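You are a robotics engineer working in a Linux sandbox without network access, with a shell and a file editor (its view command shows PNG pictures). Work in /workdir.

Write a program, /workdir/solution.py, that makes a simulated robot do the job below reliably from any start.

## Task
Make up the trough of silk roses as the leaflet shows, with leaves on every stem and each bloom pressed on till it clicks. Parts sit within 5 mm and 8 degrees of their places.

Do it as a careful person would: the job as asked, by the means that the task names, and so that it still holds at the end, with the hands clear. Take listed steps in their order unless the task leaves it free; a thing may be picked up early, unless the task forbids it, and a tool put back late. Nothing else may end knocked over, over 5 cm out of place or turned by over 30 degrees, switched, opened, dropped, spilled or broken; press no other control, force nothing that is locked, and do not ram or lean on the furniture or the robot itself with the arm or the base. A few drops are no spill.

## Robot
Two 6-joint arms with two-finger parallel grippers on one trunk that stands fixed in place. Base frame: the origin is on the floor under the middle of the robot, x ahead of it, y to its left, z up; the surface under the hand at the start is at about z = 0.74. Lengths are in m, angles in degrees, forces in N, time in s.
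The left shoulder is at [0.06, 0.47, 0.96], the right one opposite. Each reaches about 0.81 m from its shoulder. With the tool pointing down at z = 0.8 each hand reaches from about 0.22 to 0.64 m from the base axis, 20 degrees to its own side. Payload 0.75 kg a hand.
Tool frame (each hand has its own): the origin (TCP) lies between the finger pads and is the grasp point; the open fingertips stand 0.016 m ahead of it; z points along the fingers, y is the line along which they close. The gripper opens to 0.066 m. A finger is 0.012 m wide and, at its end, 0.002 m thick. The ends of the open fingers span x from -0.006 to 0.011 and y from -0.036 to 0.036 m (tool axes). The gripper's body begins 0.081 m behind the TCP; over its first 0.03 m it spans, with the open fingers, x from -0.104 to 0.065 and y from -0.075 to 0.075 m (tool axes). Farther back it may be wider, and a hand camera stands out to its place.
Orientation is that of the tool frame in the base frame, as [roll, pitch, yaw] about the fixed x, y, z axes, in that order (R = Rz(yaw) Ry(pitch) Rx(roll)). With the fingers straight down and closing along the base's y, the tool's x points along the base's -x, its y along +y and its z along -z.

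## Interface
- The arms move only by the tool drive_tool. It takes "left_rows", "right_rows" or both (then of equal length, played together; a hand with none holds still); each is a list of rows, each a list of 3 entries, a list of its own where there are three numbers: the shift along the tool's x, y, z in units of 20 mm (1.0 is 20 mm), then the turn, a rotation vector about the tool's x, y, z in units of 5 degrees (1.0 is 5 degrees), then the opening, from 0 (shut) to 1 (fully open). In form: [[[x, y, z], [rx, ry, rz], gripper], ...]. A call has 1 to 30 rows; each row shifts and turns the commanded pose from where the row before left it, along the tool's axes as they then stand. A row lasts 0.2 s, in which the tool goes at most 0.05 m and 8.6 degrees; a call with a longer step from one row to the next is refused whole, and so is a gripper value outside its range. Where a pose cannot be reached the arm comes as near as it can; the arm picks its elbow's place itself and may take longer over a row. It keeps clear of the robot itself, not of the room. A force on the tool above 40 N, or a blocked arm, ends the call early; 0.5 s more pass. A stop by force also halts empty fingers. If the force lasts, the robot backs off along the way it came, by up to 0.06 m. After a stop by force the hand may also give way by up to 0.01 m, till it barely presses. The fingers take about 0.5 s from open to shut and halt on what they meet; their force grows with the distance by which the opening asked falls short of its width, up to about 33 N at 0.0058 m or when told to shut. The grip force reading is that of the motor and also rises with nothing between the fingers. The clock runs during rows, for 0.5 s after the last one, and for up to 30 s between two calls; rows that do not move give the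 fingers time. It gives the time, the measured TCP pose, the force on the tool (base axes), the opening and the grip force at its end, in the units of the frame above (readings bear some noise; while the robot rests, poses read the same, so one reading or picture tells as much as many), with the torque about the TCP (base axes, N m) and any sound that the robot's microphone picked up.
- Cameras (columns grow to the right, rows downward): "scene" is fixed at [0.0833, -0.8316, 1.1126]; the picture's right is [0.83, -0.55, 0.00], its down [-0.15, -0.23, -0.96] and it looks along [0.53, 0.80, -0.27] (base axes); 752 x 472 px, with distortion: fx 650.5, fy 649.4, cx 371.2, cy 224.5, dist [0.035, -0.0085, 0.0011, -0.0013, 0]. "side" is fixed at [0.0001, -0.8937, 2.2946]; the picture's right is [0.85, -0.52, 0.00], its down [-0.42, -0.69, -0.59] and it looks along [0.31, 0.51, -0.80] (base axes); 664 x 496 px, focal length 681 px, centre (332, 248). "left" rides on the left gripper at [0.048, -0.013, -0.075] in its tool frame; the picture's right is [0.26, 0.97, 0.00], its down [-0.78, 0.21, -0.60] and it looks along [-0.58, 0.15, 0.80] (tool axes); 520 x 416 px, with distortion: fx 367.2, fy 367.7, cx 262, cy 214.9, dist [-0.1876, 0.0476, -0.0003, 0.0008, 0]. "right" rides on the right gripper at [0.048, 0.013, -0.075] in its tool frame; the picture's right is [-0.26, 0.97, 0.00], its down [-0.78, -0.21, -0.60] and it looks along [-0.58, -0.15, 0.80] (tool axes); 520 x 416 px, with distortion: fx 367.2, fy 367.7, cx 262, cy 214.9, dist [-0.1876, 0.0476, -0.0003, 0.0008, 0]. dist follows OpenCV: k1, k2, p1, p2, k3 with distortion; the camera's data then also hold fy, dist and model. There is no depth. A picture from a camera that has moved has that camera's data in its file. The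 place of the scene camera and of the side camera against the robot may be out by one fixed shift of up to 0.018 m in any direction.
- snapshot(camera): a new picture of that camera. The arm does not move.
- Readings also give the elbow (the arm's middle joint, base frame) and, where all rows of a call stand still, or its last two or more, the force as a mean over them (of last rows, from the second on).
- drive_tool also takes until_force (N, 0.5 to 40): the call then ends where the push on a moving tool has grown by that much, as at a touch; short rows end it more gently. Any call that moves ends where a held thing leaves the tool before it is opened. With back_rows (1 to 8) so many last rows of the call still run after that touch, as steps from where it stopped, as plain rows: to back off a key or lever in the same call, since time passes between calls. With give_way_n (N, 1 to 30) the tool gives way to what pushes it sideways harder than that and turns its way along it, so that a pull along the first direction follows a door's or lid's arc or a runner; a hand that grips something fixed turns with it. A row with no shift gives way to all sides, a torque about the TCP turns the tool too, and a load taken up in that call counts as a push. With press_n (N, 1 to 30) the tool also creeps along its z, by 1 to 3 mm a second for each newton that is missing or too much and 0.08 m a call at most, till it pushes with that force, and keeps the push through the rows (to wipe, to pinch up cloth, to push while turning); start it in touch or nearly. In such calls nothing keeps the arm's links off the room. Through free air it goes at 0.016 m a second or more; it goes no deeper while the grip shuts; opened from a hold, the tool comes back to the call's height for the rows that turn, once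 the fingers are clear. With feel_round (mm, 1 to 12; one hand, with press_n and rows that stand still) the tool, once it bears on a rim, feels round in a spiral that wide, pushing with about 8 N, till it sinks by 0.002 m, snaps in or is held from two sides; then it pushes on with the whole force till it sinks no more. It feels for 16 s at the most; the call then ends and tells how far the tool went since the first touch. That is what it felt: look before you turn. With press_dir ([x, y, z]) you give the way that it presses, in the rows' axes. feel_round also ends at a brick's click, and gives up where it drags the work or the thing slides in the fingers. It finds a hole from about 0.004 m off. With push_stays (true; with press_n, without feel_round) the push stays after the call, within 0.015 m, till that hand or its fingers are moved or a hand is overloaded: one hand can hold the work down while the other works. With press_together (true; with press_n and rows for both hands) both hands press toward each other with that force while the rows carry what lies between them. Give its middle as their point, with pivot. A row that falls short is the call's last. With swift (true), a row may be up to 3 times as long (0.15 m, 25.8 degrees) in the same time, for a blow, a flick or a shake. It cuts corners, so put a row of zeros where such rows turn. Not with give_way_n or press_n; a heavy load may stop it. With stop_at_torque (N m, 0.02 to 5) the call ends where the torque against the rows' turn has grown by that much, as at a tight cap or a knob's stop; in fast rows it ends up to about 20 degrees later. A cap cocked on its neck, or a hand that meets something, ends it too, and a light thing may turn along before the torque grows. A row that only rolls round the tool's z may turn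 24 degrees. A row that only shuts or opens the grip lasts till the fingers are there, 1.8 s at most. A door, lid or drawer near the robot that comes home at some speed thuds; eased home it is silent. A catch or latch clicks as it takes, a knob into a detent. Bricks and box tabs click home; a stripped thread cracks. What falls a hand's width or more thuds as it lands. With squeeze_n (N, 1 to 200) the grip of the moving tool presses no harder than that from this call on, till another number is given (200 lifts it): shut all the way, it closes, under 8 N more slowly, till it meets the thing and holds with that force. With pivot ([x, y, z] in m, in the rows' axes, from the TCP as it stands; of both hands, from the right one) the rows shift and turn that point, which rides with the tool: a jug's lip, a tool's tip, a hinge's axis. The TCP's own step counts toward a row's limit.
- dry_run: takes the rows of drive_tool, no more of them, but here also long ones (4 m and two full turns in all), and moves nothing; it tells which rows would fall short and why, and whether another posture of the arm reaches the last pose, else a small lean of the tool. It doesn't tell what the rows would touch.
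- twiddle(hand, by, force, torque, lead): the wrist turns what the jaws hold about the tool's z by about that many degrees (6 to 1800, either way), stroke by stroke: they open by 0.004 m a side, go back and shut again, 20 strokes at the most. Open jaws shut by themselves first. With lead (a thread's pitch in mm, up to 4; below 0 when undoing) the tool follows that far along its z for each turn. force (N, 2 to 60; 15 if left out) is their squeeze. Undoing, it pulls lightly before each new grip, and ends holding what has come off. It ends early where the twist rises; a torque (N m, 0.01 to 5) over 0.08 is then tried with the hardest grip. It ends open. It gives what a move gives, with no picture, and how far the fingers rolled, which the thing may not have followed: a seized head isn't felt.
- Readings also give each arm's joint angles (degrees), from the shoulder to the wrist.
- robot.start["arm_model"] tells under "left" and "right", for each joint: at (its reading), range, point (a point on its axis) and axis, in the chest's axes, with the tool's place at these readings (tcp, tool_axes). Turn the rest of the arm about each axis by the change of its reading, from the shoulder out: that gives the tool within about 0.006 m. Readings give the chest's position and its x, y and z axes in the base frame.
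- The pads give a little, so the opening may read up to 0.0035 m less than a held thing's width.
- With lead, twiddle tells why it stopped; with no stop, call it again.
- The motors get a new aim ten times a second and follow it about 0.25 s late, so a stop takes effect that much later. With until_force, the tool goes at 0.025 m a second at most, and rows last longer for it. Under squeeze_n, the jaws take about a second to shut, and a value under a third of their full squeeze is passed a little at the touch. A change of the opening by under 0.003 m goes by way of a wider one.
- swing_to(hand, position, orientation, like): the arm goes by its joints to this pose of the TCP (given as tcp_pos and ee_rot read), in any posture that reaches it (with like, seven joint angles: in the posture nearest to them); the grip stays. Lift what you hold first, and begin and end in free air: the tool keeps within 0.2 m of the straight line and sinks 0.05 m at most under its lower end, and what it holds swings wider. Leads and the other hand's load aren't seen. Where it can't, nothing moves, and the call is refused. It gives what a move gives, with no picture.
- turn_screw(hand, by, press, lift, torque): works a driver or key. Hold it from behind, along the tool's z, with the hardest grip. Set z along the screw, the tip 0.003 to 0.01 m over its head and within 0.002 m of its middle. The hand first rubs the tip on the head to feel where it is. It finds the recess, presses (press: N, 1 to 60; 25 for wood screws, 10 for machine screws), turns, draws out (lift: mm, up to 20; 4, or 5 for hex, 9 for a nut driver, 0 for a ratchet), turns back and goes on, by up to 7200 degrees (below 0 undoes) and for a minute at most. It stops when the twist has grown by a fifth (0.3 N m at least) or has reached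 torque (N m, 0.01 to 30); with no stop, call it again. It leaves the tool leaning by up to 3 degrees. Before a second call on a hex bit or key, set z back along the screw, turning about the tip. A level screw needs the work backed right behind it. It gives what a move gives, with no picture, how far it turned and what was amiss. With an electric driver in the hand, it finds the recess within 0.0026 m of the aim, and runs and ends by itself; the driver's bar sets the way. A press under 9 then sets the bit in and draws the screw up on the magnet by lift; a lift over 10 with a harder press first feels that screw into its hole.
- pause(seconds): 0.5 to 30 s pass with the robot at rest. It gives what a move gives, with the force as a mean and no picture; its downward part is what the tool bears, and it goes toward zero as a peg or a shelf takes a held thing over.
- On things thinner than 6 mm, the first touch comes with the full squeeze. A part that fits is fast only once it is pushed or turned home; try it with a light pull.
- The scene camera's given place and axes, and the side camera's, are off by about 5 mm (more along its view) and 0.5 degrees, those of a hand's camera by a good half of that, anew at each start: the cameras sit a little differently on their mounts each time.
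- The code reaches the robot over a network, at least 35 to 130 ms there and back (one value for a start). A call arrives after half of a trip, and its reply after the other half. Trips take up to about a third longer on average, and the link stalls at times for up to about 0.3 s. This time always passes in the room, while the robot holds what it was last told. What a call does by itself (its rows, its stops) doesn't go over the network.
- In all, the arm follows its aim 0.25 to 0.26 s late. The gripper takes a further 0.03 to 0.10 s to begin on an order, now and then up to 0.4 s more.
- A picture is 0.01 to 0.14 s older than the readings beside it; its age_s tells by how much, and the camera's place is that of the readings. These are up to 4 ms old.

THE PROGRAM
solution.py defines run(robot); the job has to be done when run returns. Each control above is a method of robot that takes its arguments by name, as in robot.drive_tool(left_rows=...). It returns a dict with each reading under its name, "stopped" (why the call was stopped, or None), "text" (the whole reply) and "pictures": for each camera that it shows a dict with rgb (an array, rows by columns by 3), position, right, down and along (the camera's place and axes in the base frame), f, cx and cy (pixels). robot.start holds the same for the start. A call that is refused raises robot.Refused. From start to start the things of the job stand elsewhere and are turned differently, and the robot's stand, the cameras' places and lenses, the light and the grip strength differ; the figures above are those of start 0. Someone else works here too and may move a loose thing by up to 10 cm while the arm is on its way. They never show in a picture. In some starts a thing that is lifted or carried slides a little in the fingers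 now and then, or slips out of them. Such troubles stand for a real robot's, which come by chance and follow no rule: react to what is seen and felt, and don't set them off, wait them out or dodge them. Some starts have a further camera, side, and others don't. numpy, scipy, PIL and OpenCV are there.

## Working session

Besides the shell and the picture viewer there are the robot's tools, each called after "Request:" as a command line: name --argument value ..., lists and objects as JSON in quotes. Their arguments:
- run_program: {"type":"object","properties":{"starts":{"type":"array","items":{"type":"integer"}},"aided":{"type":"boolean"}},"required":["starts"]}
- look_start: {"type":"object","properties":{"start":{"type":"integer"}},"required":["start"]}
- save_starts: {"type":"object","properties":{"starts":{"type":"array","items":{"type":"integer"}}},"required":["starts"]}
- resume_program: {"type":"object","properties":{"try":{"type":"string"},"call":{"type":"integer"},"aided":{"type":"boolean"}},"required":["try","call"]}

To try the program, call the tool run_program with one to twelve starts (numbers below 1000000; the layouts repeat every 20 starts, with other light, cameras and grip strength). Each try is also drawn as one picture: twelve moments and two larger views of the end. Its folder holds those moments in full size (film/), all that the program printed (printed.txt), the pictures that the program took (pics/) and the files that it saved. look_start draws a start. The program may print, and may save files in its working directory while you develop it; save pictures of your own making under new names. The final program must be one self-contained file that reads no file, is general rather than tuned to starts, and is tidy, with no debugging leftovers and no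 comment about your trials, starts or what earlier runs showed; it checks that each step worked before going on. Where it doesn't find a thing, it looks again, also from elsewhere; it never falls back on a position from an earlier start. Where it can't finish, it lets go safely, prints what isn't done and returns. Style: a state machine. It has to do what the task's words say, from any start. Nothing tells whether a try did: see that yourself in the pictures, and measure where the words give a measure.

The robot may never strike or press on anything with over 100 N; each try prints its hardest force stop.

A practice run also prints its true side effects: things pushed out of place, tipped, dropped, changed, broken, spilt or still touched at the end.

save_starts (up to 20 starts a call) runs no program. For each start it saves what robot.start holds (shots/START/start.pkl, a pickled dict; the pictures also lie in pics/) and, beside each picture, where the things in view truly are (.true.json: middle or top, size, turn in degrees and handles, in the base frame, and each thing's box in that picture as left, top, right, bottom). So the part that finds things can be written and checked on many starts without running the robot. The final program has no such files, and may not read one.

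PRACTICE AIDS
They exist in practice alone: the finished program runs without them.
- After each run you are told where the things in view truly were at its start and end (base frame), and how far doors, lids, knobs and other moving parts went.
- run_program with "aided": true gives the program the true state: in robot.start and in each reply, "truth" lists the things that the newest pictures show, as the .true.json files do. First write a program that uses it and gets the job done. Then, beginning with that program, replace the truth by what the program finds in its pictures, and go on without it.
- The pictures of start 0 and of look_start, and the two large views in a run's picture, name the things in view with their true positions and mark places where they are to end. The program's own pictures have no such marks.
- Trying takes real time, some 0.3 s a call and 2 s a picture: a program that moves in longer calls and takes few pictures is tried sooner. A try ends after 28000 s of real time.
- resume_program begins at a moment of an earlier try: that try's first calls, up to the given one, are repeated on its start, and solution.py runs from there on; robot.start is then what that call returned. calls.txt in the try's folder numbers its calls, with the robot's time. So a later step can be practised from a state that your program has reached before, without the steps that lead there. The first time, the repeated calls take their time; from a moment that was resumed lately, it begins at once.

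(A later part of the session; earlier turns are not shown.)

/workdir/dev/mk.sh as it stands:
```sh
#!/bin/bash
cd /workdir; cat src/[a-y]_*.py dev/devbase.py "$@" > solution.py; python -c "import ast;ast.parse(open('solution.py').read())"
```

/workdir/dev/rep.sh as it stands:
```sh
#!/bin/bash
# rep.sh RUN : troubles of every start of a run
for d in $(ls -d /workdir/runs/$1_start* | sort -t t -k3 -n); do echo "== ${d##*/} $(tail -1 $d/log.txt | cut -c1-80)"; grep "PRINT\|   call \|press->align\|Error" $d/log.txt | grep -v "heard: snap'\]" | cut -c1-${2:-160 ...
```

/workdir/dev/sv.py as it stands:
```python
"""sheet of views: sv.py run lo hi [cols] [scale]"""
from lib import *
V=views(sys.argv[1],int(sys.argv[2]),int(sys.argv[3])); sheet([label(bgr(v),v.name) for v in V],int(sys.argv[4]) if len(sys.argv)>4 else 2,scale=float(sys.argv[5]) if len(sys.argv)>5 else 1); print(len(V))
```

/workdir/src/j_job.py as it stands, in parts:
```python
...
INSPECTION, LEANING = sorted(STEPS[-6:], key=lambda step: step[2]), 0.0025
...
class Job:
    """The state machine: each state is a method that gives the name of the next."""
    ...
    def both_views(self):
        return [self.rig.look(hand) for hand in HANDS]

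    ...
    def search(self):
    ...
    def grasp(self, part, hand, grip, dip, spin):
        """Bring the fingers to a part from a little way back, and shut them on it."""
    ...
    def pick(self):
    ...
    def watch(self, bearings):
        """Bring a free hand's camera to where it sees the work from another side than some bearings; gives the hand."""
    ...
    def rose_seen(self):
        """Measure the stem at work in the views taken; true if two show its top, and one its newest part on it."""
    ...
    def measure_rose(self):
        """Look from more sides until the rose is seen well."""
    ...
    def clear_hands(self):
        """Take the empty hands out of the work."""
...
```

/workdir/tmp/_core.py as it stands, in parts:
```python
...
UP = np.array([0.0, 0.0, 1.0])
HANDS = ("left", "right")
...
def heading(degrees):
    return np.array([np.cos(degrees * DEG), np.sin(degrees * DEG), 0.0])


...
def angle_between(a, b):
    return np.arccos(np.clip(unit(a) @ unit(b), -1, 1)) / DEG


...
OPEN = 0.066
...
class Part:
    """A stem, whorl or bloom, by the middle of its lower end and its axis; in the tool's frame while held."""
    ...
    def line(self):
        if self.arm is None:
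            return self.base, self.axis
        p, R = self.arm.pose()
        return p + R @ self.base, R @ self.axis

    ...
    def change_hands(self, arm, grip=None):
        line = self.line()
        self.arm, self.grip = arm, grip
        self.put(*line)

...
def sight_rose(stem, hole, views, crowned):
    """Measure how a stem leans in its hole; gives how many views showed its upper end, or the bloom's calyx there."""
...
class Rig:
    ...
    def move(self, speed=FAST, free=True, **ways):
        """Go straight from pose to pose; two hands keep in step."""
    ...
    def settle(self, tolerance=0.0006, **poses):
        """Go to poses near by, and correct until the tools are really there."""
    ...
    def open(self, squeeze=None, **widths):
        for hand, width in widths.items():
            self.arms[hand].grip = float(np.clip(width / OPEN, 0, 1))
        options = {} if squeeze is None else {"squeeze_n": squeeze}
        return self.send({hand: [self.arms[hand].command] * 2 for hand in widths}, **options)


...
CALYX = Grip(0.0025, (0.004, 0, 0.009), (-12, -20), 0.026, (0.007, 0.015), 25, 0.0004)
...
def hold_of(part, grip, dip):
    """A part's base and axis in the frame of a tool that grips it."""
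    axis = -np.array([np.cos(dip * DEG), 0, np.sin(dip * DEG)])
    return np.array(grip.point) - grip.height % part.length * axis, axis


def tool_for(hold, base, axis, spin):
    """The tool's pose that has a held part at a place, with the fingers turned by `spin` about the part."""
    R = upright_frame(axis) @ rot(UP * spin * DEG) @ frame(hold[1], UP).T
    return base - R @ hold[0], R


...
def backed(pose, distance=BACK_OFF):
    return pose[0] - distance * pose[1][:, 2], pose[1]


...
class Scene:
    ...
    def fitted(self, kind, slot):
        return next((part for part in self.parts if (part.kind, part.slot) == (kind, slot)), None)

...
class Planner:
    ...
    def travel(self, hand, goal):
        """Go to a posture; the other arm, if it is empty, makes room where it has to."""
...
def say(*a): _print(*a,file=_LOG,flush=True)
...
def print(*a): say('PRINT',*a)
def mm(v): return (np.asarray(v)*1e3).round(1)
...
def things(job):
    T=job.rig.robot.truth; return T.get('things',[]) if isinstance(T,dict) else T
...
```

Request:
run_program --starts '[100,101,102,103,104,105]'

```text
start 100: the program ran to its end; ended at 1456 s after 793 calls; force stops 0; side effects: none; picture: runs/019_start100/film.png
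truly, at the start (base frame, m): stoneware trough middle [0.58, 0.01, 0.778], turned -90.0 degrees; green stem holder middle [0.46, 0.01, 0.776], turned -90.0 degrees; short stem middle [0.55, 0.343, 0.822], turned -90.0 degrees; leaf whorl middle [0.47, 0.405, 0.758], turned -90.0 degrees; medium stem middle [0.551, 0.417, 0.838], turned -90.0 degrees; leaf whorl middle [0.47, 0.33, 0.758], turned -73.0 degrees; long stem middle [0.618, 0.415, 0.853], turned -90.0 degrees; leaf whorl middle [0.47, 0.255, 0.758], turned -56.0 degrees; long stem middle [0.621, 0.271, 0.852], turned -90.0 degrees; leaf whorl middle [0.44, -0.235, 0.758], turned -39.0 degrees; medium stem middle [0.621, 0.345, 0.838], turned -90.0 degrees; leaf whorl middle [0.44, -0.31, 0.758], turned -22.0 degrees; short stem middle [0.55, 0.271, 0.822], turned -90.0 degrees; leaf whorl middle [0.44, -0.385, 0.758], turned -5.0 degrees; cream rose bloom middle [0.621, -0.235, 0.782], turned -90.0 degrees; red rose bloom middle [0.536, -0.388, 0.782], turned -40.0 degrees
truly, at the end (base frame, m): stoneware trough middle [0.58, 0.01, 0.778], turned -90.0 degrees; green stem holder middle [0.579, 0.011, 0.796], turned -90.0 degrees; short stem middle [0.578, 0.162, 0.853], turned -87.0 degrees; leaf whorl middle [0.578, 0.162, 0.889], turned -153.0 degrees; medium stem middle [0.579, 0.101, 0.868], turned -100.0 degrees; leaf whorl middle [0.579, 0.1, 0.919], turned -60.0 degrees; long stem middle [0.577, 0.04, 0.883], turned -91.0 degrees; leaf whorl middle [0.576, 0.038, 0.949], turned -73.0 degrees; long stem middle [0.581, -0.02, 0.883], turned -99.0 degrees; leaf whorl middle [0.579, -0.138, 0.889], turned 2.0 degrees; medium stem middle [0.58, -0.079, 0.868], turned 112.0 degrees; leaf whorl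 middle [0.58, -0.079, 0.919], turned 4.0 degrees; short stem middle [0.579, -0.139, 0.853], turned -165.0 degrees; leaf whorl middle [0.583, -0.021, 0.949], turned 47.0 degrees; cream rose bloom middle [0.581, -0.139, 0.935], turned -100.0 degrees; red rose bloom middle [0.578, 0.1, 0.965], turned 94.0 degrees
left 0 t 1455.6

start 101: the program ran to its end; ended at 1699 s after 911 calls; force stops 0; side effects: none; picture: runs/019_start101/film.png
truly, at the start (base frame, m): stoneware trough middle [0.58, 0.01, 0.778], turned -90.0 degrees; green stem holder middle [0.46, 0.01, 0.776], turned -90.0 degrees; short stem middle [0.55, 0.343, 0.822], turned -90.0 degrees; leaf whorl middle [0.47, 0.405, 0.758], turned -90.0 degrees; medium stem middle [0.552, 0.416, 0.838], turned -90.0 degrees; leaf whorl middle [0.47, 0.33, 0.758], turned -73.0 degrees; long stem middle [0.618, 0.415, 0.853], turned -90.0 degrees; leaf whorl middle [0.47, 0.255, 0.758], turned -56.0 degrees; long stem middle [0.621, 0.271, 0.852], turned -90.0 degrees; leaf whorl middle [0.44, -0.235, 0.758], turned -39.0 degrees; medium stem middle [0.622, 0.344, 0.838], turned -90.0 degrees; leaf whorl middle [0.44, -0.31, 0.758], turned -22.0 degrees; short stem middle [0.55, 0.271, 0.822], turned -90.0 degrees; leaf whorl middle [0.44, -0.385, 0.758], turned -5.0 degrees; cream rose bloom middle [0.621, -0.235, 0.782], turned -90.0 degrees; red rose bloom middle [0.536, -0.388, 0.782], turned -40.0 degrees
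truly, at the end (base frame, m): stoneware trough middle [0.58, 0.01, 0.778], turned -90.0 degrees; green stem holder middle [0.579, 0.011, 0.796], turned -90.0 degrees; short stem middle [0.581, 0.162, 0.853], turned -95.0 degrees; leaf whorl middle [0.581, 0.163, 0.889], turned -79.0 degrees; medium stem middle [0.581, 0.099, 0.868], turned -99.0 degrees; leaf whorl middle [0.583, 0.098, 0.919], turned -66.0 degrees; long stem middle [0.582, 0.038, 0.883], turned -99.0 degrees; leaf whorl middle [0.583, 0.036, 0.949], turned -111.0 degrees; long stem middle [0.582, -0.022, 0.883], turned -113.0 degrees; leaf whorl middle [0.581, -0.137, 0.889], turned 80.0 degrees; medium stem middle [0.581, -0.081, 0.868], turned 117.0 degrees; leaf whorl middle [0.584, -0.023, 0.949], turned 51.0 degrees; short stem middle [0.58, -0.138, 0.853], turned -88.0 degrees; leaf whorl middle [0.583, -0.083, 0.919], turned 116.0 degrees; cream rose bloom middle [0.582, -0.135, 0.935], turned -20.0 degrees; red rose bloom middle [0.583, 0.096, 0.965], turned 95.0 degrees
left 0 t 1698.7

start 102: the program ran to its end; ended at 1775 s after 1002 calls; force stops 0; side effects: none; picture: runs/019_start102/film.png
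truly, at the start (base frame, m): stoneware trough middle [0.58, 0.01, 0.778], turned -90.0 degrees; green stem holder middle [0.46, 0.01, 0.776], turned -90.0 degrees; short stem middle [0.55, 0.343, 0.822], turned -90.0 degrees; leaf whorl middle [0.47, 0.405, 0.758], turned -90.0 degrees; medium stem middle [0.551, 0.417, 0.838], turned -90.0 degrees; leaf whorl middle [0.47, 0.33, 0.758], turned -73.0 degrees; long stem middle [0.618, 0.415, 0.853], turned -90.0 degrees; leaf whorl middle [0.47, 0.255, 0.758], turned -56.0 degrees; long stem middle [0.621, 0.271, 0.852], turned -90.0 degrees; leaf whorl middle [0.44, -0.235, 0.758], turned -39.0 degrees; medium stem middle [0.621, 0.345, 0.838], turned -90.0 degrees; leaf whorl middle [0.44, -0.31, 0.758], turned -22.0 degrees; short stem middle [0.55, 0.271, 0.822], turned -90.0 degrees; leaf whorl middle [0.44, -0.385, 0.758], turned -5.0 degrees; cream rose bloom middle [0.621, -0.235, 0.782], turned -90.0 degrees; red rose bloom middle [0.536, -0.388, 0.782], turned -40.0 degrees
truly, at the end (base frame, m): stoneware trough middle [0.58, 0.01, 0.778], turned -90.0 degrees; green stem holder middle [0.58, 0.011, 0.796], turned -90.0 degrees; short stem middle [0.579, 0.16, 0.853], turned -79.0 degrees; leaf whorl middle [0.582, 0.043, 0.949], turned -134.0 degrees; medium stem middle [0.581, 0.103, 0.868], turned -96.0 degrees; leaf whorl middle [0.583, 0.104, 0.919], turned -145.0 degrees; long stem middle [0.581, 0.042, 0.883], turned -87.0 degrees; leaf whorl middle [0.577, 0.16, 0.889], turned -15.0 degrees; long stem middle [0.583, -0.019, 0.883], turned -82.0 degrees; leaf whorl middle [0.583, -0.141, 0.889], turned -3.0 degrees; medium stem middle [0.582, -0.079, 0.868], turned 111.0 degrees; leaf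 whorl middle [0.585, -0.08, 0.919], turned 3.0 degrees; short stem middle [0.582, -0.14, 0.853], turned -164.0 degrees; leaf whorl middle [0.584, -0.019, 0.949], turned 56.0 degrees; cream rose bloom middle [0.584, -0.141, 0.935], turned -91.0 degrees; red rose bloom middle [0.586, -0.079, 0.965], turned -33.0 degrees
left 0 t 1774.6

start 103: the program ran to its end; ended at 1681 s after 915 calls; force stops 0; side effects: none; picture: runs/019_start103/film.png
truly, at the start (base frame, m): stoneware trough middle [0.58, 0.01, 0.778], turned -90.0 degrees; green stem holder middle [0.46, 0.01, 0.776], turned -90.0 degrees; short stem middle [0.55, 0.343, 0.822], turned -90.0 degrees; leaf whorl middle [0.47, 0.405, 0.758], turned -90.0 degrees; medium stem middle [0.551, 0.417, 0.838], turned -90.0 degrees; leaf whorl middle [0.47, 0.33, 0.758], turned -73.0 degrees; long stem middle [0.618, 0.415, 0.853], turned -90.0 degrees; leaf whorl middle [0.47, 0.255, 0.758], turned -56.0 degrees; long stem middle [0.621, 0.271, 0.852], turned -90.0 degrees; leaf whorl middle [0.44, -0.235, 0.758], turned -39.0 degrees; medium stem middle [0.621, 0.345, 0.838], turned -90.0 degrees; leaf whorl middle [0.44, -0.31, 0.758], turned -22.0 degrees; short stem middle [0.55, 0.271, 0.822], turned -90.0 degrees; leaf whorl middle [0.44, -0.385, 0.758], turned -5.0 degrees; cream rose bloom middle [0.621, -0.235, 0.782], turned -90.0 degrees; red rose bloom middle [0.536, -0.388, 0.782], turned -40.0 degrees
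truly, at the end (base frame, m): stoneware trough middle [0.58, 0.01, 0.778], turned -90.0 degrees; green stem holder middle [0.581, 0.011, 0.796], turned -90.0 degrees; short stem middle [0.581, 0.161, 0.853], turned -87.0 degrees; leaf whorl middle [0.582, 0.16, 0.889], turned -75.0 degrees; medium stem middle [0.582, 0.1, 0.868], turned -99.0 degrees; leaf whorl middle [0.583, 0.044, 0.949], turned -108.0 degrees; long stem middle [0.582, 0.043, 0.883], turned -79.0 degrees; leaf whorl middle [0.582, 0.1, 0.919], turned -108.0 degrees; long stem middle [0.583, -0.019, 0.883], turned -84.0 degrees; leaf whorl middle [0.582, -0.136, 0.889], turned 0.0 degrees; medium stem middle [0.583, -0.079, 0.868], turned 112.0 degrees; leaf whorl middle [0.585, -0.079, 0.919], turned 4.0 degrees; short stem middle [0.582, -0.137, 0.853], turned -167.0 degrees; leaf whorl middle [0.585, -0.019, 0.949], turned 64.0 degrees; cream rose bloom middle [0.584, -0.136, 0.935], turned -103.0 degrees; red rose bloom middle [0.582, 0.099, 0.965], turned 96.0 degrees
left 0 t 1681.3

start 104: the program ran to its end; ended at 1642 s after 913 calls; force stops 0; side effects: none; picture: runs/019_start104/film.png
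truly, at the start (base frame, m): stoneware trough middle [0.578, 0.006, 0.778], turned -90.0 degrees; green stem holder middle [0.458, 0.006, 0.776], turned -90.0 degrees; short stem middle [0.549, 0.339, 0.822], turned -90.0 degrees; leaf whorl middle [0.469, 0.401, 0.758], turned -90.0 degrees; medium stem middle [0.551, 0.412, 0.838], turned -90.0 degrees; leaf whorl middle [0.469, 0.326, 0.758], turned -73.0 degrees; long stem middle [0.617, 0.41, 0.853], turned -90.0 degrees; leaf whorl middle [0.469, 0.251, 0.758], turned -56.0 degrees; long stem middle [0.619, 0.266, 0.852], turned -90.0 degrees; leaf whorl middle [0.437, -0.239, 0.758], turned -39.0 degrees; medium stem middle [0.621, 0.34, 0.838], turned -90.0 degrees; leaf whorl middle [0.436, -0.314, 0.758], turned -22.0 degrees; short stem middle [0.549, 0.267, 0.822], turned -90.0 degrees; leaf whorl middle [0.436, -0.389, 0.758], turned -5.0 degrees; cream rose bloom middle [0.618, -0.24, 0.782], turned -90.0 degrees; red rose bloom middle [0.532, -0.392, 0.782], turned -40.0 degrees
truly, at the end (base frame, m): stoneware trough middle [0.578, 0.006, 0.778], turned -90.0 degrees; green stem holder middle [0.579, 0.004, 0.796], turned -90.0 degrees; short stem middle [0.581, 0.153, 0.853], turned -87.0 degrees; leaf whorl middle [0.582, 0.152, 0.889], turned -73.0 degrees; medium stem middle [0.577, 0.093, 0.868], turned -99.0 degrees; leaf whorl middle [0.583, 0.039, 0.949], turned -100.0 degrees; long stem middle [0.581, 0.037, 0.883], turned -82.0 degrees; leaf whorl middle [0.576, 0.092, 0.919], turned -75.0 degrees; long stem middle [0.581, -0.023, 0.883], turned -80.0 degrees; leaf whorl middle [0.581, -0.144, 0.889], turned 1.0 degrees; medium stem middle [0.577, -0.084, 0.868], turned 109.0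 degrees; leaf whorl middle [0.575, -0.083, 0.919], turned 11.0 degrees; short stem middle [0.58, -0.144, 0.853], turned -169.0 degrees; leaf whorl middle [0.583, -0.021, 0.949], turned 59.0 degrees; cream rose bloom middle [0.583, -0.143, 0.935], turned -91.0 degrees; red rose bloom middle [0.575, -0.08, 0.965], turned -24.0 degrees
left 7 t 1642.5

start 105: the program ran to its end; ended at 1507 s after 824 calls; force stops 0; side effects: none; picture: runs/019_start105/film.png
truly, at the start (base frame, m): stoneware trough middle [0.58, 0.01, 0.778], turned -90.0 degrees; green stem holder middle [0.46, 0.01, 0.776], turned -90.0 degrees; short stem middle [0.55, 0.343, 0.822], turned -90.0 degrees; leaf whorl middle [0.47, 0.405, 0.758], turned -90.0 degrees; medium stem middle [0.552, 0.416, 0.838], turned -90.0 degrees; leaf whorl middle [0.47, 0.33, 0.758], turned -73.0 degrees; long stem middle [0.618, 0.415, 0.853], turned -90.0 degrees; leaf whorl middle [0.47, 0.255, 0.758], turned -56.0 degrees; long stem middle [0.621, 0.271, 0.852], turned -90.0 degrees; leaf whorl middle [0.44, -0.235, 0.758], turned -39.0 degrees; medium stem middle [0.622, 0.344, 0.838], turned -90.0 degrees; leaf whorl middle [0.44, -0.31, 0.758], turned -22.0 degrees; short stem middle [0.55, 0.271, 0.822], turned -90.0 degrees; leaf whorl middle [0.44, -0.385, 0.758], turned -5.0 degrees; cream rose bloom middle [0.621, -0.235, 0.782], turned -90.0 degrees; red rose bloom middle [0.536, -0.388, 0.782], turned -40.0 degrees
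truly, at the end (base frame, m): stoneware trough middle [0.58, 0.01, 0.778], turned -90.0 degrees; green stem holder middle [0.579, 0.011, 0.796], turned -90.0 degrees; short stem middle [0.578, 0.16, 0.853], turned -80.0 degrees; leaf whorl middle [0.577, 0.099, 0.919], turned -120.0 degrees; medium stem middle [0.578, 0.1, 0.868], turned -96.0 degrees; leaf whorl middle [0.576, 0.16, 0.889], turned -115.0 degrees; long stem middle [0.581, 0.042, 0.883], turned -93.0 degrees; leaf whorl middle [0.582, 0.041, 0.949], turned -68.0 degrees; long stem middle [0.581, -0.019, 0.883], turned -103.0 degrees; leaf whorl middle [0.58, -0.139, 0.889], turned 3.0 degrees; medium stem middle [0.581, -0.078, 0.868], turned 109.0 degrees; leaf whorl middle [0.582, -0.077, 0.919], turned 3.0 degrees; short stem middle [0.579, -0.138, 0.853], turned -164.0 degrees; leaf whorl middle [0.582, -0.02, 0.949], turned 56.0 degrees; cream rose bloom middle [0.581, -0.138, 0.935], turned -90.0 degrees; red rose bloom middle [0.575, 0.097, 0.965], turned 101.0 degrees
left 0 t 1506.7
```

```bash
cd /workdir; dev/rep.sh 019 150 16; grep -A200 "'bloom', 'pink', 3" runs/019_start100/log.txt | grep "verify->\|release->\|straighten->" | cut -c1-110
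```

```text
== 019_start100 END left 0 t 1455.6 wall 1841
PRINT Done.
== 019_start101 END left 0 t 1698.7 wall 2190
95 press->align t=172 cpu 0.0 w 0.0043 hold [-0.6  0.1 -2.6] dip 22.4  depth [-2.8  0.9  0.3]
341 press->align t=639 cpu 0.0 w 0.0115 hold [ 0.3  0.  -0. ] dip 41.9  depth [-1.9 -0.5  1.6]
630 press->align t=1180 cpu 0.0 w 0.0484 hold [ 1.4 -1.4  0.7] dip 35.0  depth [-1.9 -0.1  1.9]
PRINT straighten: the right hand missed the red bloom
PRINT straighten: the right hand missed the cream bloom
PRINT Not done: rose 2 upright, rose 4 upright, rose 5 upright
== 019_start102 END left 0 t 1774.6 wall 2121
99 press->align t=173 cpu 0.0 w 0.0044 hold [ 0.9 -0.2 -1.3] dip 21.8  depth [-3.2 -0.5  0.3]
458 press->align t=826 cpu 0.0 w 0.0118 hold [ 1.1  0.  -0. ] dip 41.9  depth [-2.3 -1.3  1.8]
PRINT choose: no red bloom is found
PRINT Done.
== 019_start103 END left 0 t 1681.3 wall 2122
PRINT pick: the left hand missed the cream bloom
PRINT Done.
== 019_start104 END left 7 t 1642.5 wall 2185
257 press->align t=490 cpu 0.1 w 0.0022 hold [ 1.7  0.7 -3.8] dip 19.7  depth [-1.7  0.3 34.7]
PRINT choose: no red bloom is found
695 press->align t=1297 cpu 0.1 w 0.0444 hold [ 1.9 -4.6 -0.2] dip 41.8  depth [-1.1 -1.  19.9]
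707 press->align t=1315 cpu 0.1 w 0.0444 hold [ 0.7 -5.3 -0.5] dip 41.8  depth [ 0.6  0.4 23.6]
717 press->align t=1330 cpu 0.1 w 0.0444 hold [ 0.9 -5.1 -0.5] dip 41.8  depth [-0.2 -0.2 21.4]
PRINT press: the pink bloom won't go home
750 press->align t=1386 cpu 0.1 w 0.0444 hold [ 3.3 -3.5 -7. ] dip 41.5  depth [ 0.8 -1.8 10.7]
762 press->align t=1404 cpu 0.1 w 0.0444 hold [ 0.6 -4.1 -7.9] dip 41.6  depth [-0.5  0.2  7. ]
774 press->align t=1415 cpu 0.0 w 0.0444 hold [ 1.1 -3.7 -8.6] dip 41.6  depth [-2.1 -3.5 -1.8]
PRINT press: the pink bloom won't go home
803 press->align t=1473 cpu 0.1 w 0.0442 hold [ 1.1 -4.2 -7.8] dip 41.7  depth [-1.  -1.7  9.4]
812 press->align t=1488 cpu 0.1 w 0.0442 hold [ 0.7 -3.9 -8.3] dip 41.7  depth [-1.7 -1.4  9.5]
822 press->align t=1504 cpu 0.1 w 0.0442 hold [ 1.5 -4.1 -8.7] dip 41.7  depth [-1.8 -1.9  9.8]
PRINT press: the pink bloom won't go home
850 press->align t=1553 cpu 0.1 w 0.044 hold [  0.1  -4.5 -10.1] dip 41.8  depth [-0.4 -2.2  7.8]
862 press->align t=1571 cpu 0.1 w 0.044 hold [ 1.6 -4.  -9.4] dip 41.8  depth [-2.1 -1.2  9.8]
== 019_start105 END left 0 t 1506.7 wall 1809
PRINT Not done: rose 2 upright
597 release->verify t=1126 cpu 0.1 
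605 verify->choose t=1126 cpu 0.0 bloom 3 views 2 top off [ 4.5 -4.  -0.1]  | 
605 verify->choose t=1133 cpu 0.3 bloom 0 views 2 top off [-0.1  1.4 -0. ]  | 
609 verify->straighten t=1140 cpu 0.4 bloom 1 views 2 top off [-4.  -3.5 -0.1]  | 
613 straighten->release t=1160 cpu 0.5 w 0.0104 hold [ 0.4  0.  -0.1] dip -12.1 
622 release->verify t=1166 cpu 0.1 
627 verify->straighten t=1173 cpu 0.3 bloom 1 views 3 top off [-4.  -2.6 -0.1]  | 
631 straighten->release t=1188 cpu 0.2 w 0.0104 hold [ 0.2  0.  -0.7] dip -12.0 
639 release->verify t=1193 cpu 0.1 
644 verify->choose t=1201 cpu 0.3 bloom 1 views 3 top off [ 0.3 -0.1 -0. ]  | 
648 verify->straighten t=1207 cpu 0.3 bloom 2 views 2 top off [-1.5 -3.7 -0. ]  | 
652 straighten->release t=1225 cpu 0.4 w 0.0099 hold [-0.3  0.   0.6] dip -12.1 
660 release->verify t=1232 cpu 0.1 
666 verify->straighten t=1241 cpu 0.4 bloom 2 views 3 top off [ 0.   5.  -0.1]  | 
670 straighten->release t=1255 cpu 0.3 w 0.0101 hold [-0.2  0.   0.1] dip -12.0 
677 release->verify t=1260 cpu 0.1 
682 verify->straighten t=1269 cpu 0.3 bloom 2 views 3 top off [-2.6  4.2 -0.1]  | 
686 straighten->release t=1284 cpu 0.4 w 0.0101 hold [ 1.3  0.  -0.1] dip -12.0 
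694 release->verify t=1289 cpu 0.1 
699 verify->choose t=1298 cpu 0.3 bloom 2 views 3 top off [-2.8 -2.8 -0. ]  | 
703 verify->straighten t=1304 cpu 0.3 bloom 3 views 2 top off [ 5.  -4.3 -0.1]  | 
707 straighten->release t=1323 cpu 0.4 w 0.0099 hold [0.3 0.  0.2] dip -12.0 
716 release->verify t=1328 cpu 0.1 
721 verify->straighten t=1337 cpu 0.8 bloom 3 views 3 top off [ 3.4 -1.2 -0. ]  | 
725 straighten->release t=1352 cpu 0.3 w 0.0099 hold [-0.5  0.  -0.1] dip -11.9 
733 release->verify t=1358 cpu 0.1 
738 verify->choose t=1366 cpu 0.5 bloom 3 views 3 top off [ 0.5 -1.5  0. ]  | 
742 verify->straighten t=1373 cpu 0.3 bloom 4 views 2 top off [-1.1 -3.5 -0. ]  | 
746 straighten->release t=1388 cpu 0.3 w 0.0101 hold [-0.4  0.  -0.6] dip -11.9 
753 release->verify t=1393 cpu 0.1 
758 verify->choose t=1402 cpu 0.4 bloom 4 views 3 top off [ 0.3 -0.6  0. ]  | 
762 verify->straighten t=1410 cpu 0.5 bloom 5 views 2 top off [ 2.4 -2.5 -0. ]  | 
766 straighten->release t=1424 cpu 0.4 w 0.0104 hold [-0.5  0.   0.1] dip -12.0 
773 release->verify t=1430 cpu 0.1 
778 verify->straighten t=1430 cpu 0.0 bloom 5 views 2 top off [-2.3  2.9 -0.1]  | 
778 straighten->release t=1437 cpu 0.2 w 0.0104 hold [-1.  0. -0.] dip -11.9 
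783 release->verify t=1442 cpu 0.1 
788 verify->choose t=1442 cpu 0.0 bloom 5 views 2 top off [ 0.3 -0.1 -0. ]  | 
```

View /workdir/runs/019_start100/film.png

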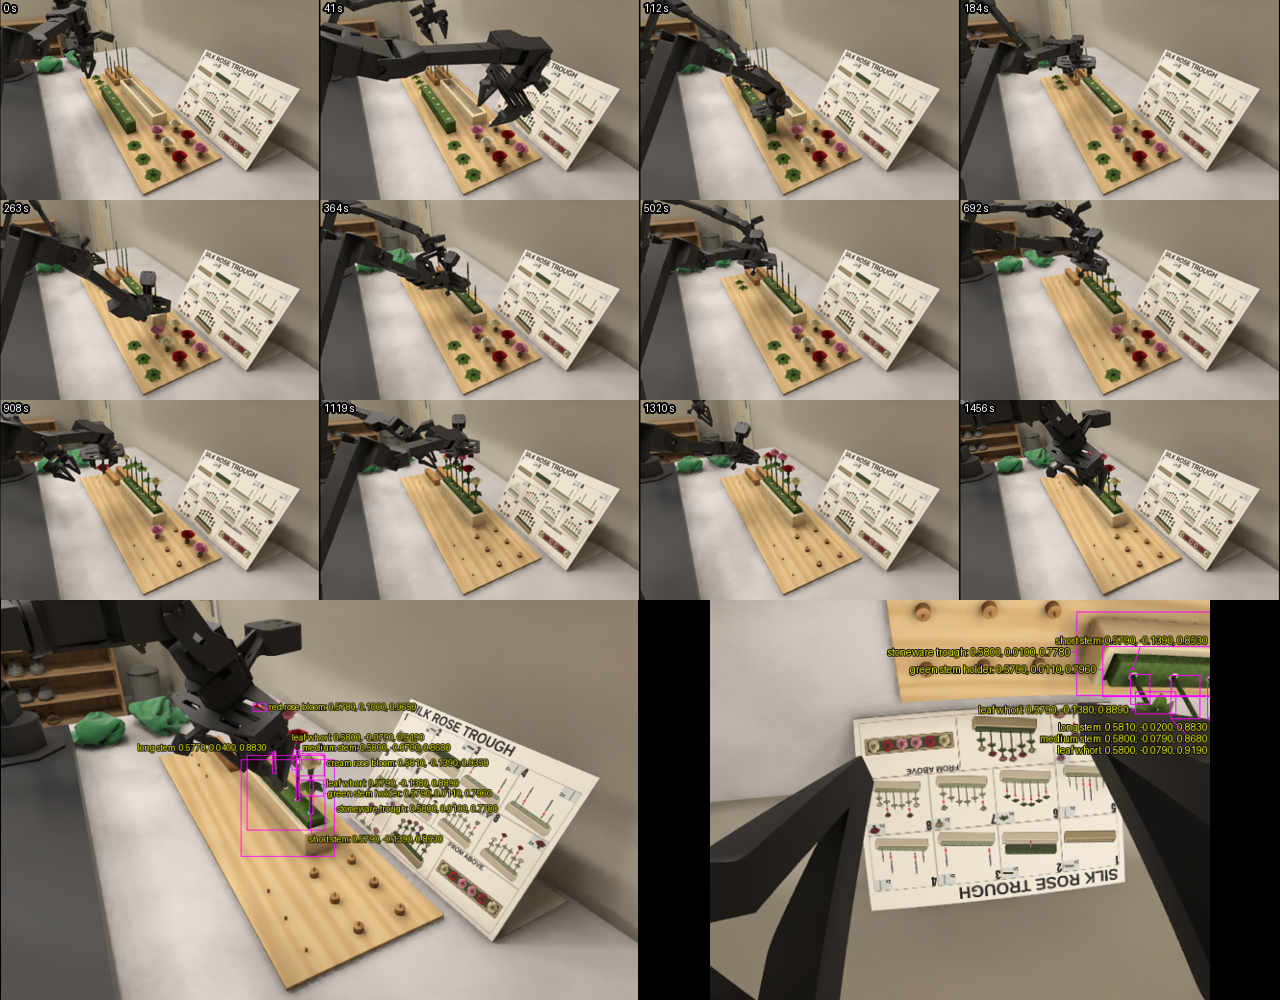

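```bash
cd /workdir; for s in 102 103 104; do grep "survey->" runs/019_start$s/log.txt | cut -c1-520; done; grep -A400 "'bloom', 'pink', 3" runs/019_start104/log.txt | head -12 | cut -c1-150; tail -22 runs/019_start104/log.txt | cut -c1-150; cd dev; python sv.py 019.104 683 700 2
```

```text
0 survey->grip_holder t=65 cpu 35.4 board 0.7490 trough [ 579.6  160.3  579.9 -139.7] long(618,415) medium(622,344) short(550,343) medium(552,417) long(621,271) short(550,271) leaf(470,330) leaf(440,-235) leaf(440,-310) leaf(440,-385) leaf(470,255) leaf(470,405) cream(535,-312) red(620,-312) pink(619,-389) cream(620,-235) pink(535,-234)
0 survey->grip_holder t=67 cpu 35.9 board 0.7490 trough [ 579.9  160.   579.8 -140. ] medium(551,417) short(550,343) medium(621,345) long(617,415) short(550,271) long(621,271) leaf(440,-310) leaf(470,330) leaf(440,-385) leaf(440,-235) leaf(470,255) leaf(470,405) cream(535,-312) red(620,-312) pink(619,-389) red(534,-389) cream(619,-236) pink(534,-236) cream(665,297)
0 survey->grip_holder t=67 cpu 34.9 board 0.7490 trough [ 579.9  159.7  579.6 -140.3] medium(621,345) short(550,343) long(618,415) medium(551,417) long(621,271) short(550,271) leaf(470,330) leaf(440,-310) leaf(470,255) leaf(440,-235) leaf(470,405) leaf(440,-385) cream(536,-311) red(620,-312) pink(620,-389) cream(620,-235) pink(536,-234)
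677 choose->pick t=1252 cpu 0.2 ('bloom', 'pink', 3) cost 1.4 from [ 0.535 -0.234] right dip 42 spin 66 pass False q [   7.   29.  109.   80.   41. -1
677 pick->approach t=1264 cpu 0.1 w 0.0481 hold [0.7 0.  0.2] dip 41.9 
683 approach->align t=1278 cpu 0.4 spin 51 [ 59.  26.  79. -50.  41.  64.] [ 37.  39.  45.  16.  50. -14.]
687 align->press t=1287 cpu 0.3 w 0.0444 hold [ 1.9 -4.6 -0.2] dip 41.8  views 3
695 press->align t=1297 cpu 0.1 w 0.0444 hold [ 1.9 -4.6 -0.2] dip 41.8  depth [-1.1 -1.  19.9]
700 align->press t=1306 cpu 0.2 w 0.0444 hold [ 0.7 -5.3 -0.5] dip 41.8  views 2
707 press->align t=1315 cpu 0.1 w 0.0444 hold [ 0.7 -5.3 -0.5] dip 41.8  depth [ 0.6  0.4 23.6]
712 align->press t=1321 cpu 0.1 w 0.0444 hold [ 0.9 -5.1 -0.5] dip 41.8  views 2
717 press->align t=1330 cpu 0.1 w 0.0444 hold [ 0.9 -5.1 -0.5] dip 41.8  depth [-0.2 -0.2 21.4]
722 align->press t=1339 cpu 0.2 w 0.0444 hold [ 0.8 -5.1 -0.5] dip 41.8  views 2
PRINT press: the pink bloom won't go home
729 press->recover t=1347 cpu 0.0 w 0.0444 hold [ 0.8 -5.1 -0.5] dip 41.8  depth [ 2.4  1.7 20.1]
850 press->align t=1553 cpu 0.1 w 0.044 hold [  0.1  -4.5 -10.1] dip 41.8  depth [-0.4 -2.2  7.8]
855 align->press t=1561 cpu 0.2 w 0.044 hold [ 1.6 -4.  -9.4] dip 41.8  views 2
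862 press->align t=1571 cpu 0.1 w 0.044 hold [ 1.6 -4.  -9.4] dip 41.8  depth [-2.1 -1.2  9.8]
867 align->press t=1584 cpu 0.4 w 0.044 hold [ 2.6 -4.2 -8.9] dip 41.7  views 3
876 press->align t=1587 cpu 0.0 w 0.044 hold [ 2.6 -4.2 -8.9] dip 41.7  depth [-2.3 -1.7  0.4]
877 align->press t=1599 cpu 0.4 w 0.044 hold [ 2.5 -4.1 -8.8] dip 41.6  views 3
PRINT press: the pink bloom won't go home
886 press->recover t=1601 cpu 0.0 w 0.044 hold [ 2.5 -4.1 -8.8] dip 41.6  depth [ 1.5  2.5 -0.2]
887 recover->approach t=1610 cpu 0.2 w 0.044 hold [ 2.5 -4.1 -8.8] dip 41.6 
PRINT approach: no posture of the right arm fits
892 approach->recover t=1610 cpu 0.0 w 0.044 hold [ 2.5 -4.1 -8.8] dip 41.6 
892 recover->approach t=1614 cpu 0.1 w 0.044 hold [ 2.5 -4.1 -8.8] dip 41.6 
PRINT approach: no posture of the right arm fits
896 approach->recover t=1614 cpu 0.0 w 0.044 hold [ 2.5 -4.1 -8.8] dip 41.6 
896 recover->approach t=1618 cpu 0.1 w 0.044 hold [ 2.5 -4.1 -8.8] dip 41.6 
PRINT approach: no posture of the right arm fits
900 approach->give_up t=1618 cpu 0.0 w 0.044 hold [ 2.5 -4.1 -8.8] dip 41.6 
900 give_up->finish t=1630 cpu 0.5 w 0.044 hold [ 2.5 -4.1 -8.8] dip 41.6 
906 finish->report t=1642 cpu 0.2 
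PRINT Not done: pink bloom in place 4
913 report->None t=1642 cpu 0.0 
END left 7 t 1642.5 wall 2185
3
```

View /workdir/tmp/a.png

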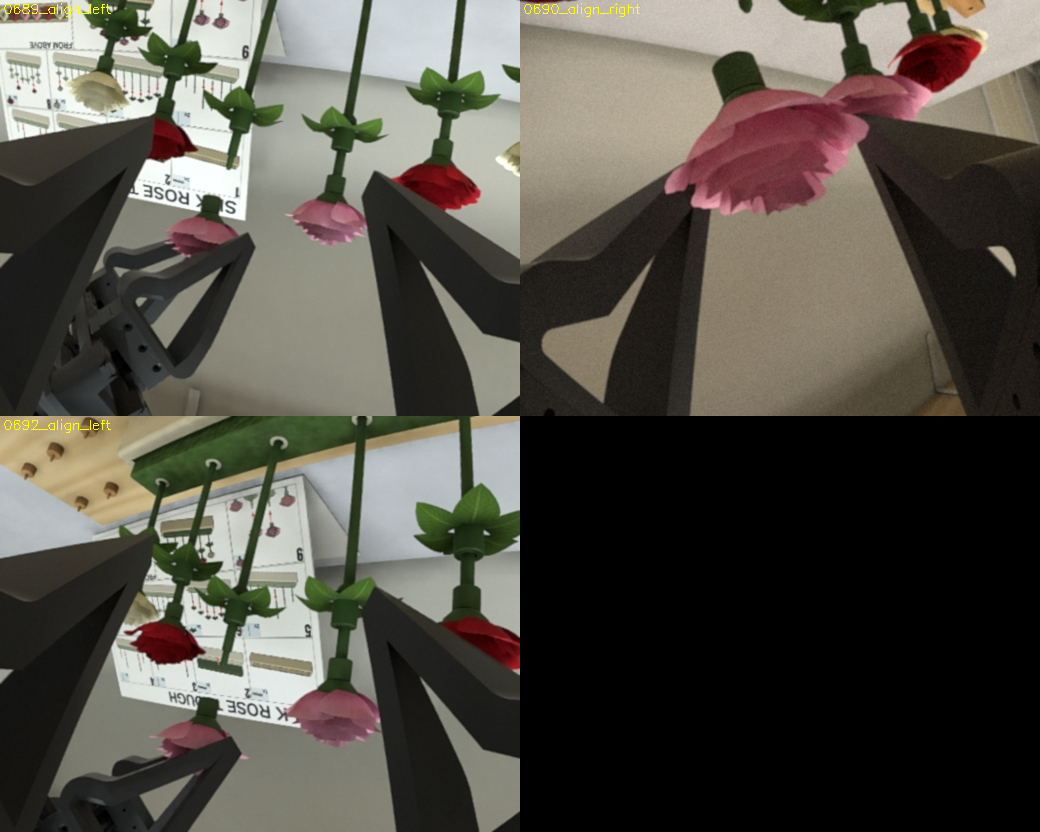

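```bash
cd /workdir; cat > dev/pg.py <<'E'
import re,sys,glob
for d in sorted(sum((glob.glob(f'/workdir/runs/{r}_start*') for r in sys.argv[1:]),[])):
    cur=None; out=[]
    for l in open(d+'/log.txt'):
        m=re.search(r"choose->pick.*\('(\w+)', '(\w+)', (\d)\).*dip (\d+) spin (-?\d+)",l)
        if m:
            if cur: out.append(cur)
            cur=f'{m[2][0]}{m[3]} d{m[4]}:' if m[1]=='bloom' else None
        elif cur:
            m=re.search(r'(\w+)->\w+ .* w ([\d.]+) hold \[(.*?)\]',l)
            if m and float(m[2])>.03 and m[1] in('pick','approach','align') and cur.count(' ')<5: cur+=f' {float(m[2])*1e3:.1f}'+(f"({','.join(m[3].split()[:2])})" if m[1]=='align' else '')
    out.append(cur or ''); print(d.split('/')[-1][:3],d.split('start')[-1],' | '.join(o for o in out if o.count(' ')>2))
E
python dev/pg.py 018 019
```

```text
018 12 
018 13 
018 6 c5 d58: 51.8 51.1(-0.9,-4.) | r4 d50: 50.7 50.7(-0.1,1.5)
018 7 c5 d58: 52.0 52.0(-1.9,-2.5) | r4 d50: 50.2 50.2(-3.2,-0.9)
018 8 c5 d66: 52.2 52.2(-0.9,-2.1) | r4 d50: 50.3 50.3(1.1,2.1)
018 9 
019 100 c5 d66: 51.9 51.9(-0.5,0.) | r4 d50: 50.5 50.2(0.4,0.9) | p3 d35: 49.0 49.0(-1.8,-1.3)
019 101 c5 d66: 51.2 51.1(-0.,-0.) | r4 d50: 50.1 50.1(-0.8,-0.5) | p3 d35: 48.4 48.4(1.4,-1.4) 48.4(0.7,-1.5)
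019 102 c5 d58: 51.3 51.3(-1.7,-0.9) | r4 d50: 46.4 46.4(-2.2,-0.7) | p3 d35: 48.1 48.1(1.5,-1.)
019 103 c5 d66: 51.7 51.5(-0.8,0.3) | r4 d50: 51.7 51.7(-0.5,-0.3) | p3 d35: 48.2 48.2(-0.4,-0.5)
019 104 c5 d66: 51.9 51.9(2.,-0.1) | r4 d50: 46.4 46.4(-1.4,-0.9) | p3 d42: 48.1 44.4(1.9,-4.6) 44.4(0.7,-5.3) 44.4(0.9,-5.1)
019 105 c5 d58: 51.8 51.8(-2.6,-1.1) | r4 d50: 50.4 50.4(-2.2,1.8) | p3 d35: 48.7 48.7(-0.3,-0.8)
```

```bash
cd /workdir; ls runs/019_start100 | grep "s_060\|s_059"; sed -n 603,607p runs/019_start100/calls.txt; cat > dev/x2.py <<'E'
RESUME='/workdir/runs/019_start100/s_0605_choose.pkl'
def all_truth(job):
    out={}
    for t in things(job):
        c=np.array(t['centre']); k=t['name'].split()[-1]
        if k=='whorl': s=int(round((.16-c[1])/.06)); out[s]=f"{(c[0]-.58)*1e3:.0f},{(c[1]-.16+.06*s)*1e3:.0f}"
        if k=='holder': out[9]=f"H{(c[0]-.58)*1e3:.0f},{(c[1]-.01)*1e3:.0f}"
    return ' '.join(f'{s}:{v}' for s,v in sorted(out.items()))
def experiment(job):
    rig,scene,pl=job.rig,job.scene,job.planner; rng=np.random.default_rng(0)
    for slot,variants in PLAN:
        job.steps=[INSPECTION[slot]]; job.views=[]; job.measure_rose()
        bloom,stem=scene.fitted('bloom',slot),scene.fitted('stem',slot); dip=-12
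        ch={h:pl.pick(h,bloom,CALYX,dip) for h in HANDS}; hand=min(HANDS,key=lambda h:ch[h].cost); arm=rig.arms[hand]; spin=ch[hand].what
        arm.grip=CALYX.opening/OPEN; pl.travel(hand,ch[hand].posture)
        job.part,job.spin=bloom,spin; bloom.change_hands(arm,CALYX); keep=bloom.base,bloom.axis; bloom.base,bloom.axis=hold_of(bloom,CALYX,dip)
        job.watch([spin]); bloom.base,bloom.axis=keep; bloom.change_hands(None); job.part=None
        def measure(tag):
            job.views=job.both_views(); ok=job.rose_seen(); top=stem.base+stem.length*stem.axis
            say(f'{tag} ok {ok} top-hole {mm(top-scene.holes[slot])[:2]} foot-hole {mm(stem.base-scene.holes[slot])[:2]} tilt {angle_between(stem.axis,UP):.2f} | {all_truth(job)}')
        def handle(sq,off,look=False):
            job.grasp(bloom,hand,CALYX._replace(squeeze=sq),dip,spin); w=arm.width
            pose=tool_for((bloom.base,bloom.axis),np.r_[stem.base[:2]+off,bloom.line()[0][2]],UP,spin)
            rig.settle(0.0004,**{hand:pose}); miss=mm(arm.pose()[0]-pose[0]); 
            if look:
                V=job.both_views(); s2=Part('stem',stem.sort,stem.base); sight_rose(s2,scene.holes[slot],V,True); say(f'     held: top-hole {mm(s2.base+s2.length*s2.axis-scene.holes[slot])[:2]} foot-hole {mm(s2.base-scene.holes[slot])[:2]} w {w} miss {miss}')
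            rig.open(**{hand:CALYX.opening}); bloom.change_hands(None); job.part=None
            rig.move(0.012,False,**{hand:[backed(arm.pose())]})
        say('slot',slot,hand,'spin',spin); measure('start')
        for sq in variants:
            if angle_between(stem.axis,UP)<.5:
                handle(sq,.0035*heading(rng.uniform(0,360))[:2]); measure('   leaned')
            handle(sq,np.zeros(2),True); measure(f'sq {sq}')
        job.clear_hands()
PLAN=[(3,[2,2,2,2,25,25,25,5,5,5]),(1,[2,2,2,2,5,5,5])]
Job.work=lambda job,state: experiment(job)
E
dev/mk.sh dev/x2.py
```

```text
s_0595_press.pkl
s_0597_release.pkl
s_0605_choose.pkl
s_0605_verify.pkl
s_0609_choose.pkl
s_0609_verify.pkl
603 1126.0 s drive_tool
604 1126.0 s snapshot
605 1126.0 s snapshot
606 1128.8 s drive_tool
607 1128.8 s snapshot
```

Request:
resume_program --try "019_start100" --call 605 --aided true

```text
start 100: the program ran to its end; ended at 1492 s after 264 calls; force stops 0; side effects: none; picture: runs/020_start100/film.png
truly, at the start (base frame, m): stoneware trough middle [0.58, 0.01, 0.778], turned -90.0 degrees; green stem holder middle [0.46, 0.01, 0.776], turned -90.0 degrees; short stem middle [0.55, 0.343, 0.822], turned -90.0 degrees; leaf whorl middle [0.47, 0.405, 0.758], turned -90.0 degrees; medium stem middle [0.551, 0.417, 0.838], turned -90.0 degrees; leaf whorl middle [0.47, 0.33, 0.758], turned -73.0 degrees; long stem middle [0.618, 0.415, 0.853], turned -90.0 degrees; leaf whorl middle [0.47, 0.255, 0.758], turned -56.0 degrees; long stem middle [0.621, 0.271, 0.852], turned -90.0 degrees; leaf whorl middle [0.44, -0.235, 0.758], turned -39.0 degrees; medium stem middle [0.621, 0.345, 0.838], turned -90.0 degrees; leaf whorl middle [0.44, -0.31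, 0.758], turned -22.0 degrees; short stem middle [0.55, 0.271, 0.822], turned -90.0 degrees; leaf whorl middle [0.44, -0.385, 0.758], turned -5.0 degrees; cream rose bloom middle [0.621, -0.235, 0.782], turned -90.0 degrees; red rose bloom middle [0.536, -0.388, 0.782], turned -40.0 degrees
truly, at the end (base frame, m): stoneware trough middle [0.58, 0.01, 0.778], turned -90.0 degrees; green stem holder middle [0.578, 0.012, 0.796], turned -90.0 degrees; short stem middle [0.578, 0.162, 0.853], turned -87.0 degrees; leaf whorl middle [0.578, 0.162, 0.889], turned -154.0 degrees; medium stem middle [0.579, 0.101, 0.868], turned -88.0 degrees; leaf whorl middle [0.579, 0.101, 0.919], turned -54.0 degrees; long stem middle [0.577, 0.039, 0.883], turned -92.0 degrees; leaf whorl middle [0.576, 0.037, 0.949], turned -76.0 degrees; long stem middle [0.577, -0.02, 0.883], turned -98.0 degrees; leaf whorl middle [0.581, -0.14, 0.889], turned 2.0 degrees; medium stem middle [0.578, -0.08, 0.868], turned 111.0 degrees; leaf whorl middle [0.578, -0.081, 0.919], turned 4.0 degrees; short stem middle [0.58, -0.14, 0.853], turned -165.0 degrees; leaf whorl middle [0.576, -0.02, 0.949], turned 44.0 degrees; cream rose bloom middle [0.583, -0.142, 0.935], turned -100.0 degrees; red rose bloom middle [0.578, 0.1, 0.965], turned 105.0 degrees
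left 1 t 1492.2
```

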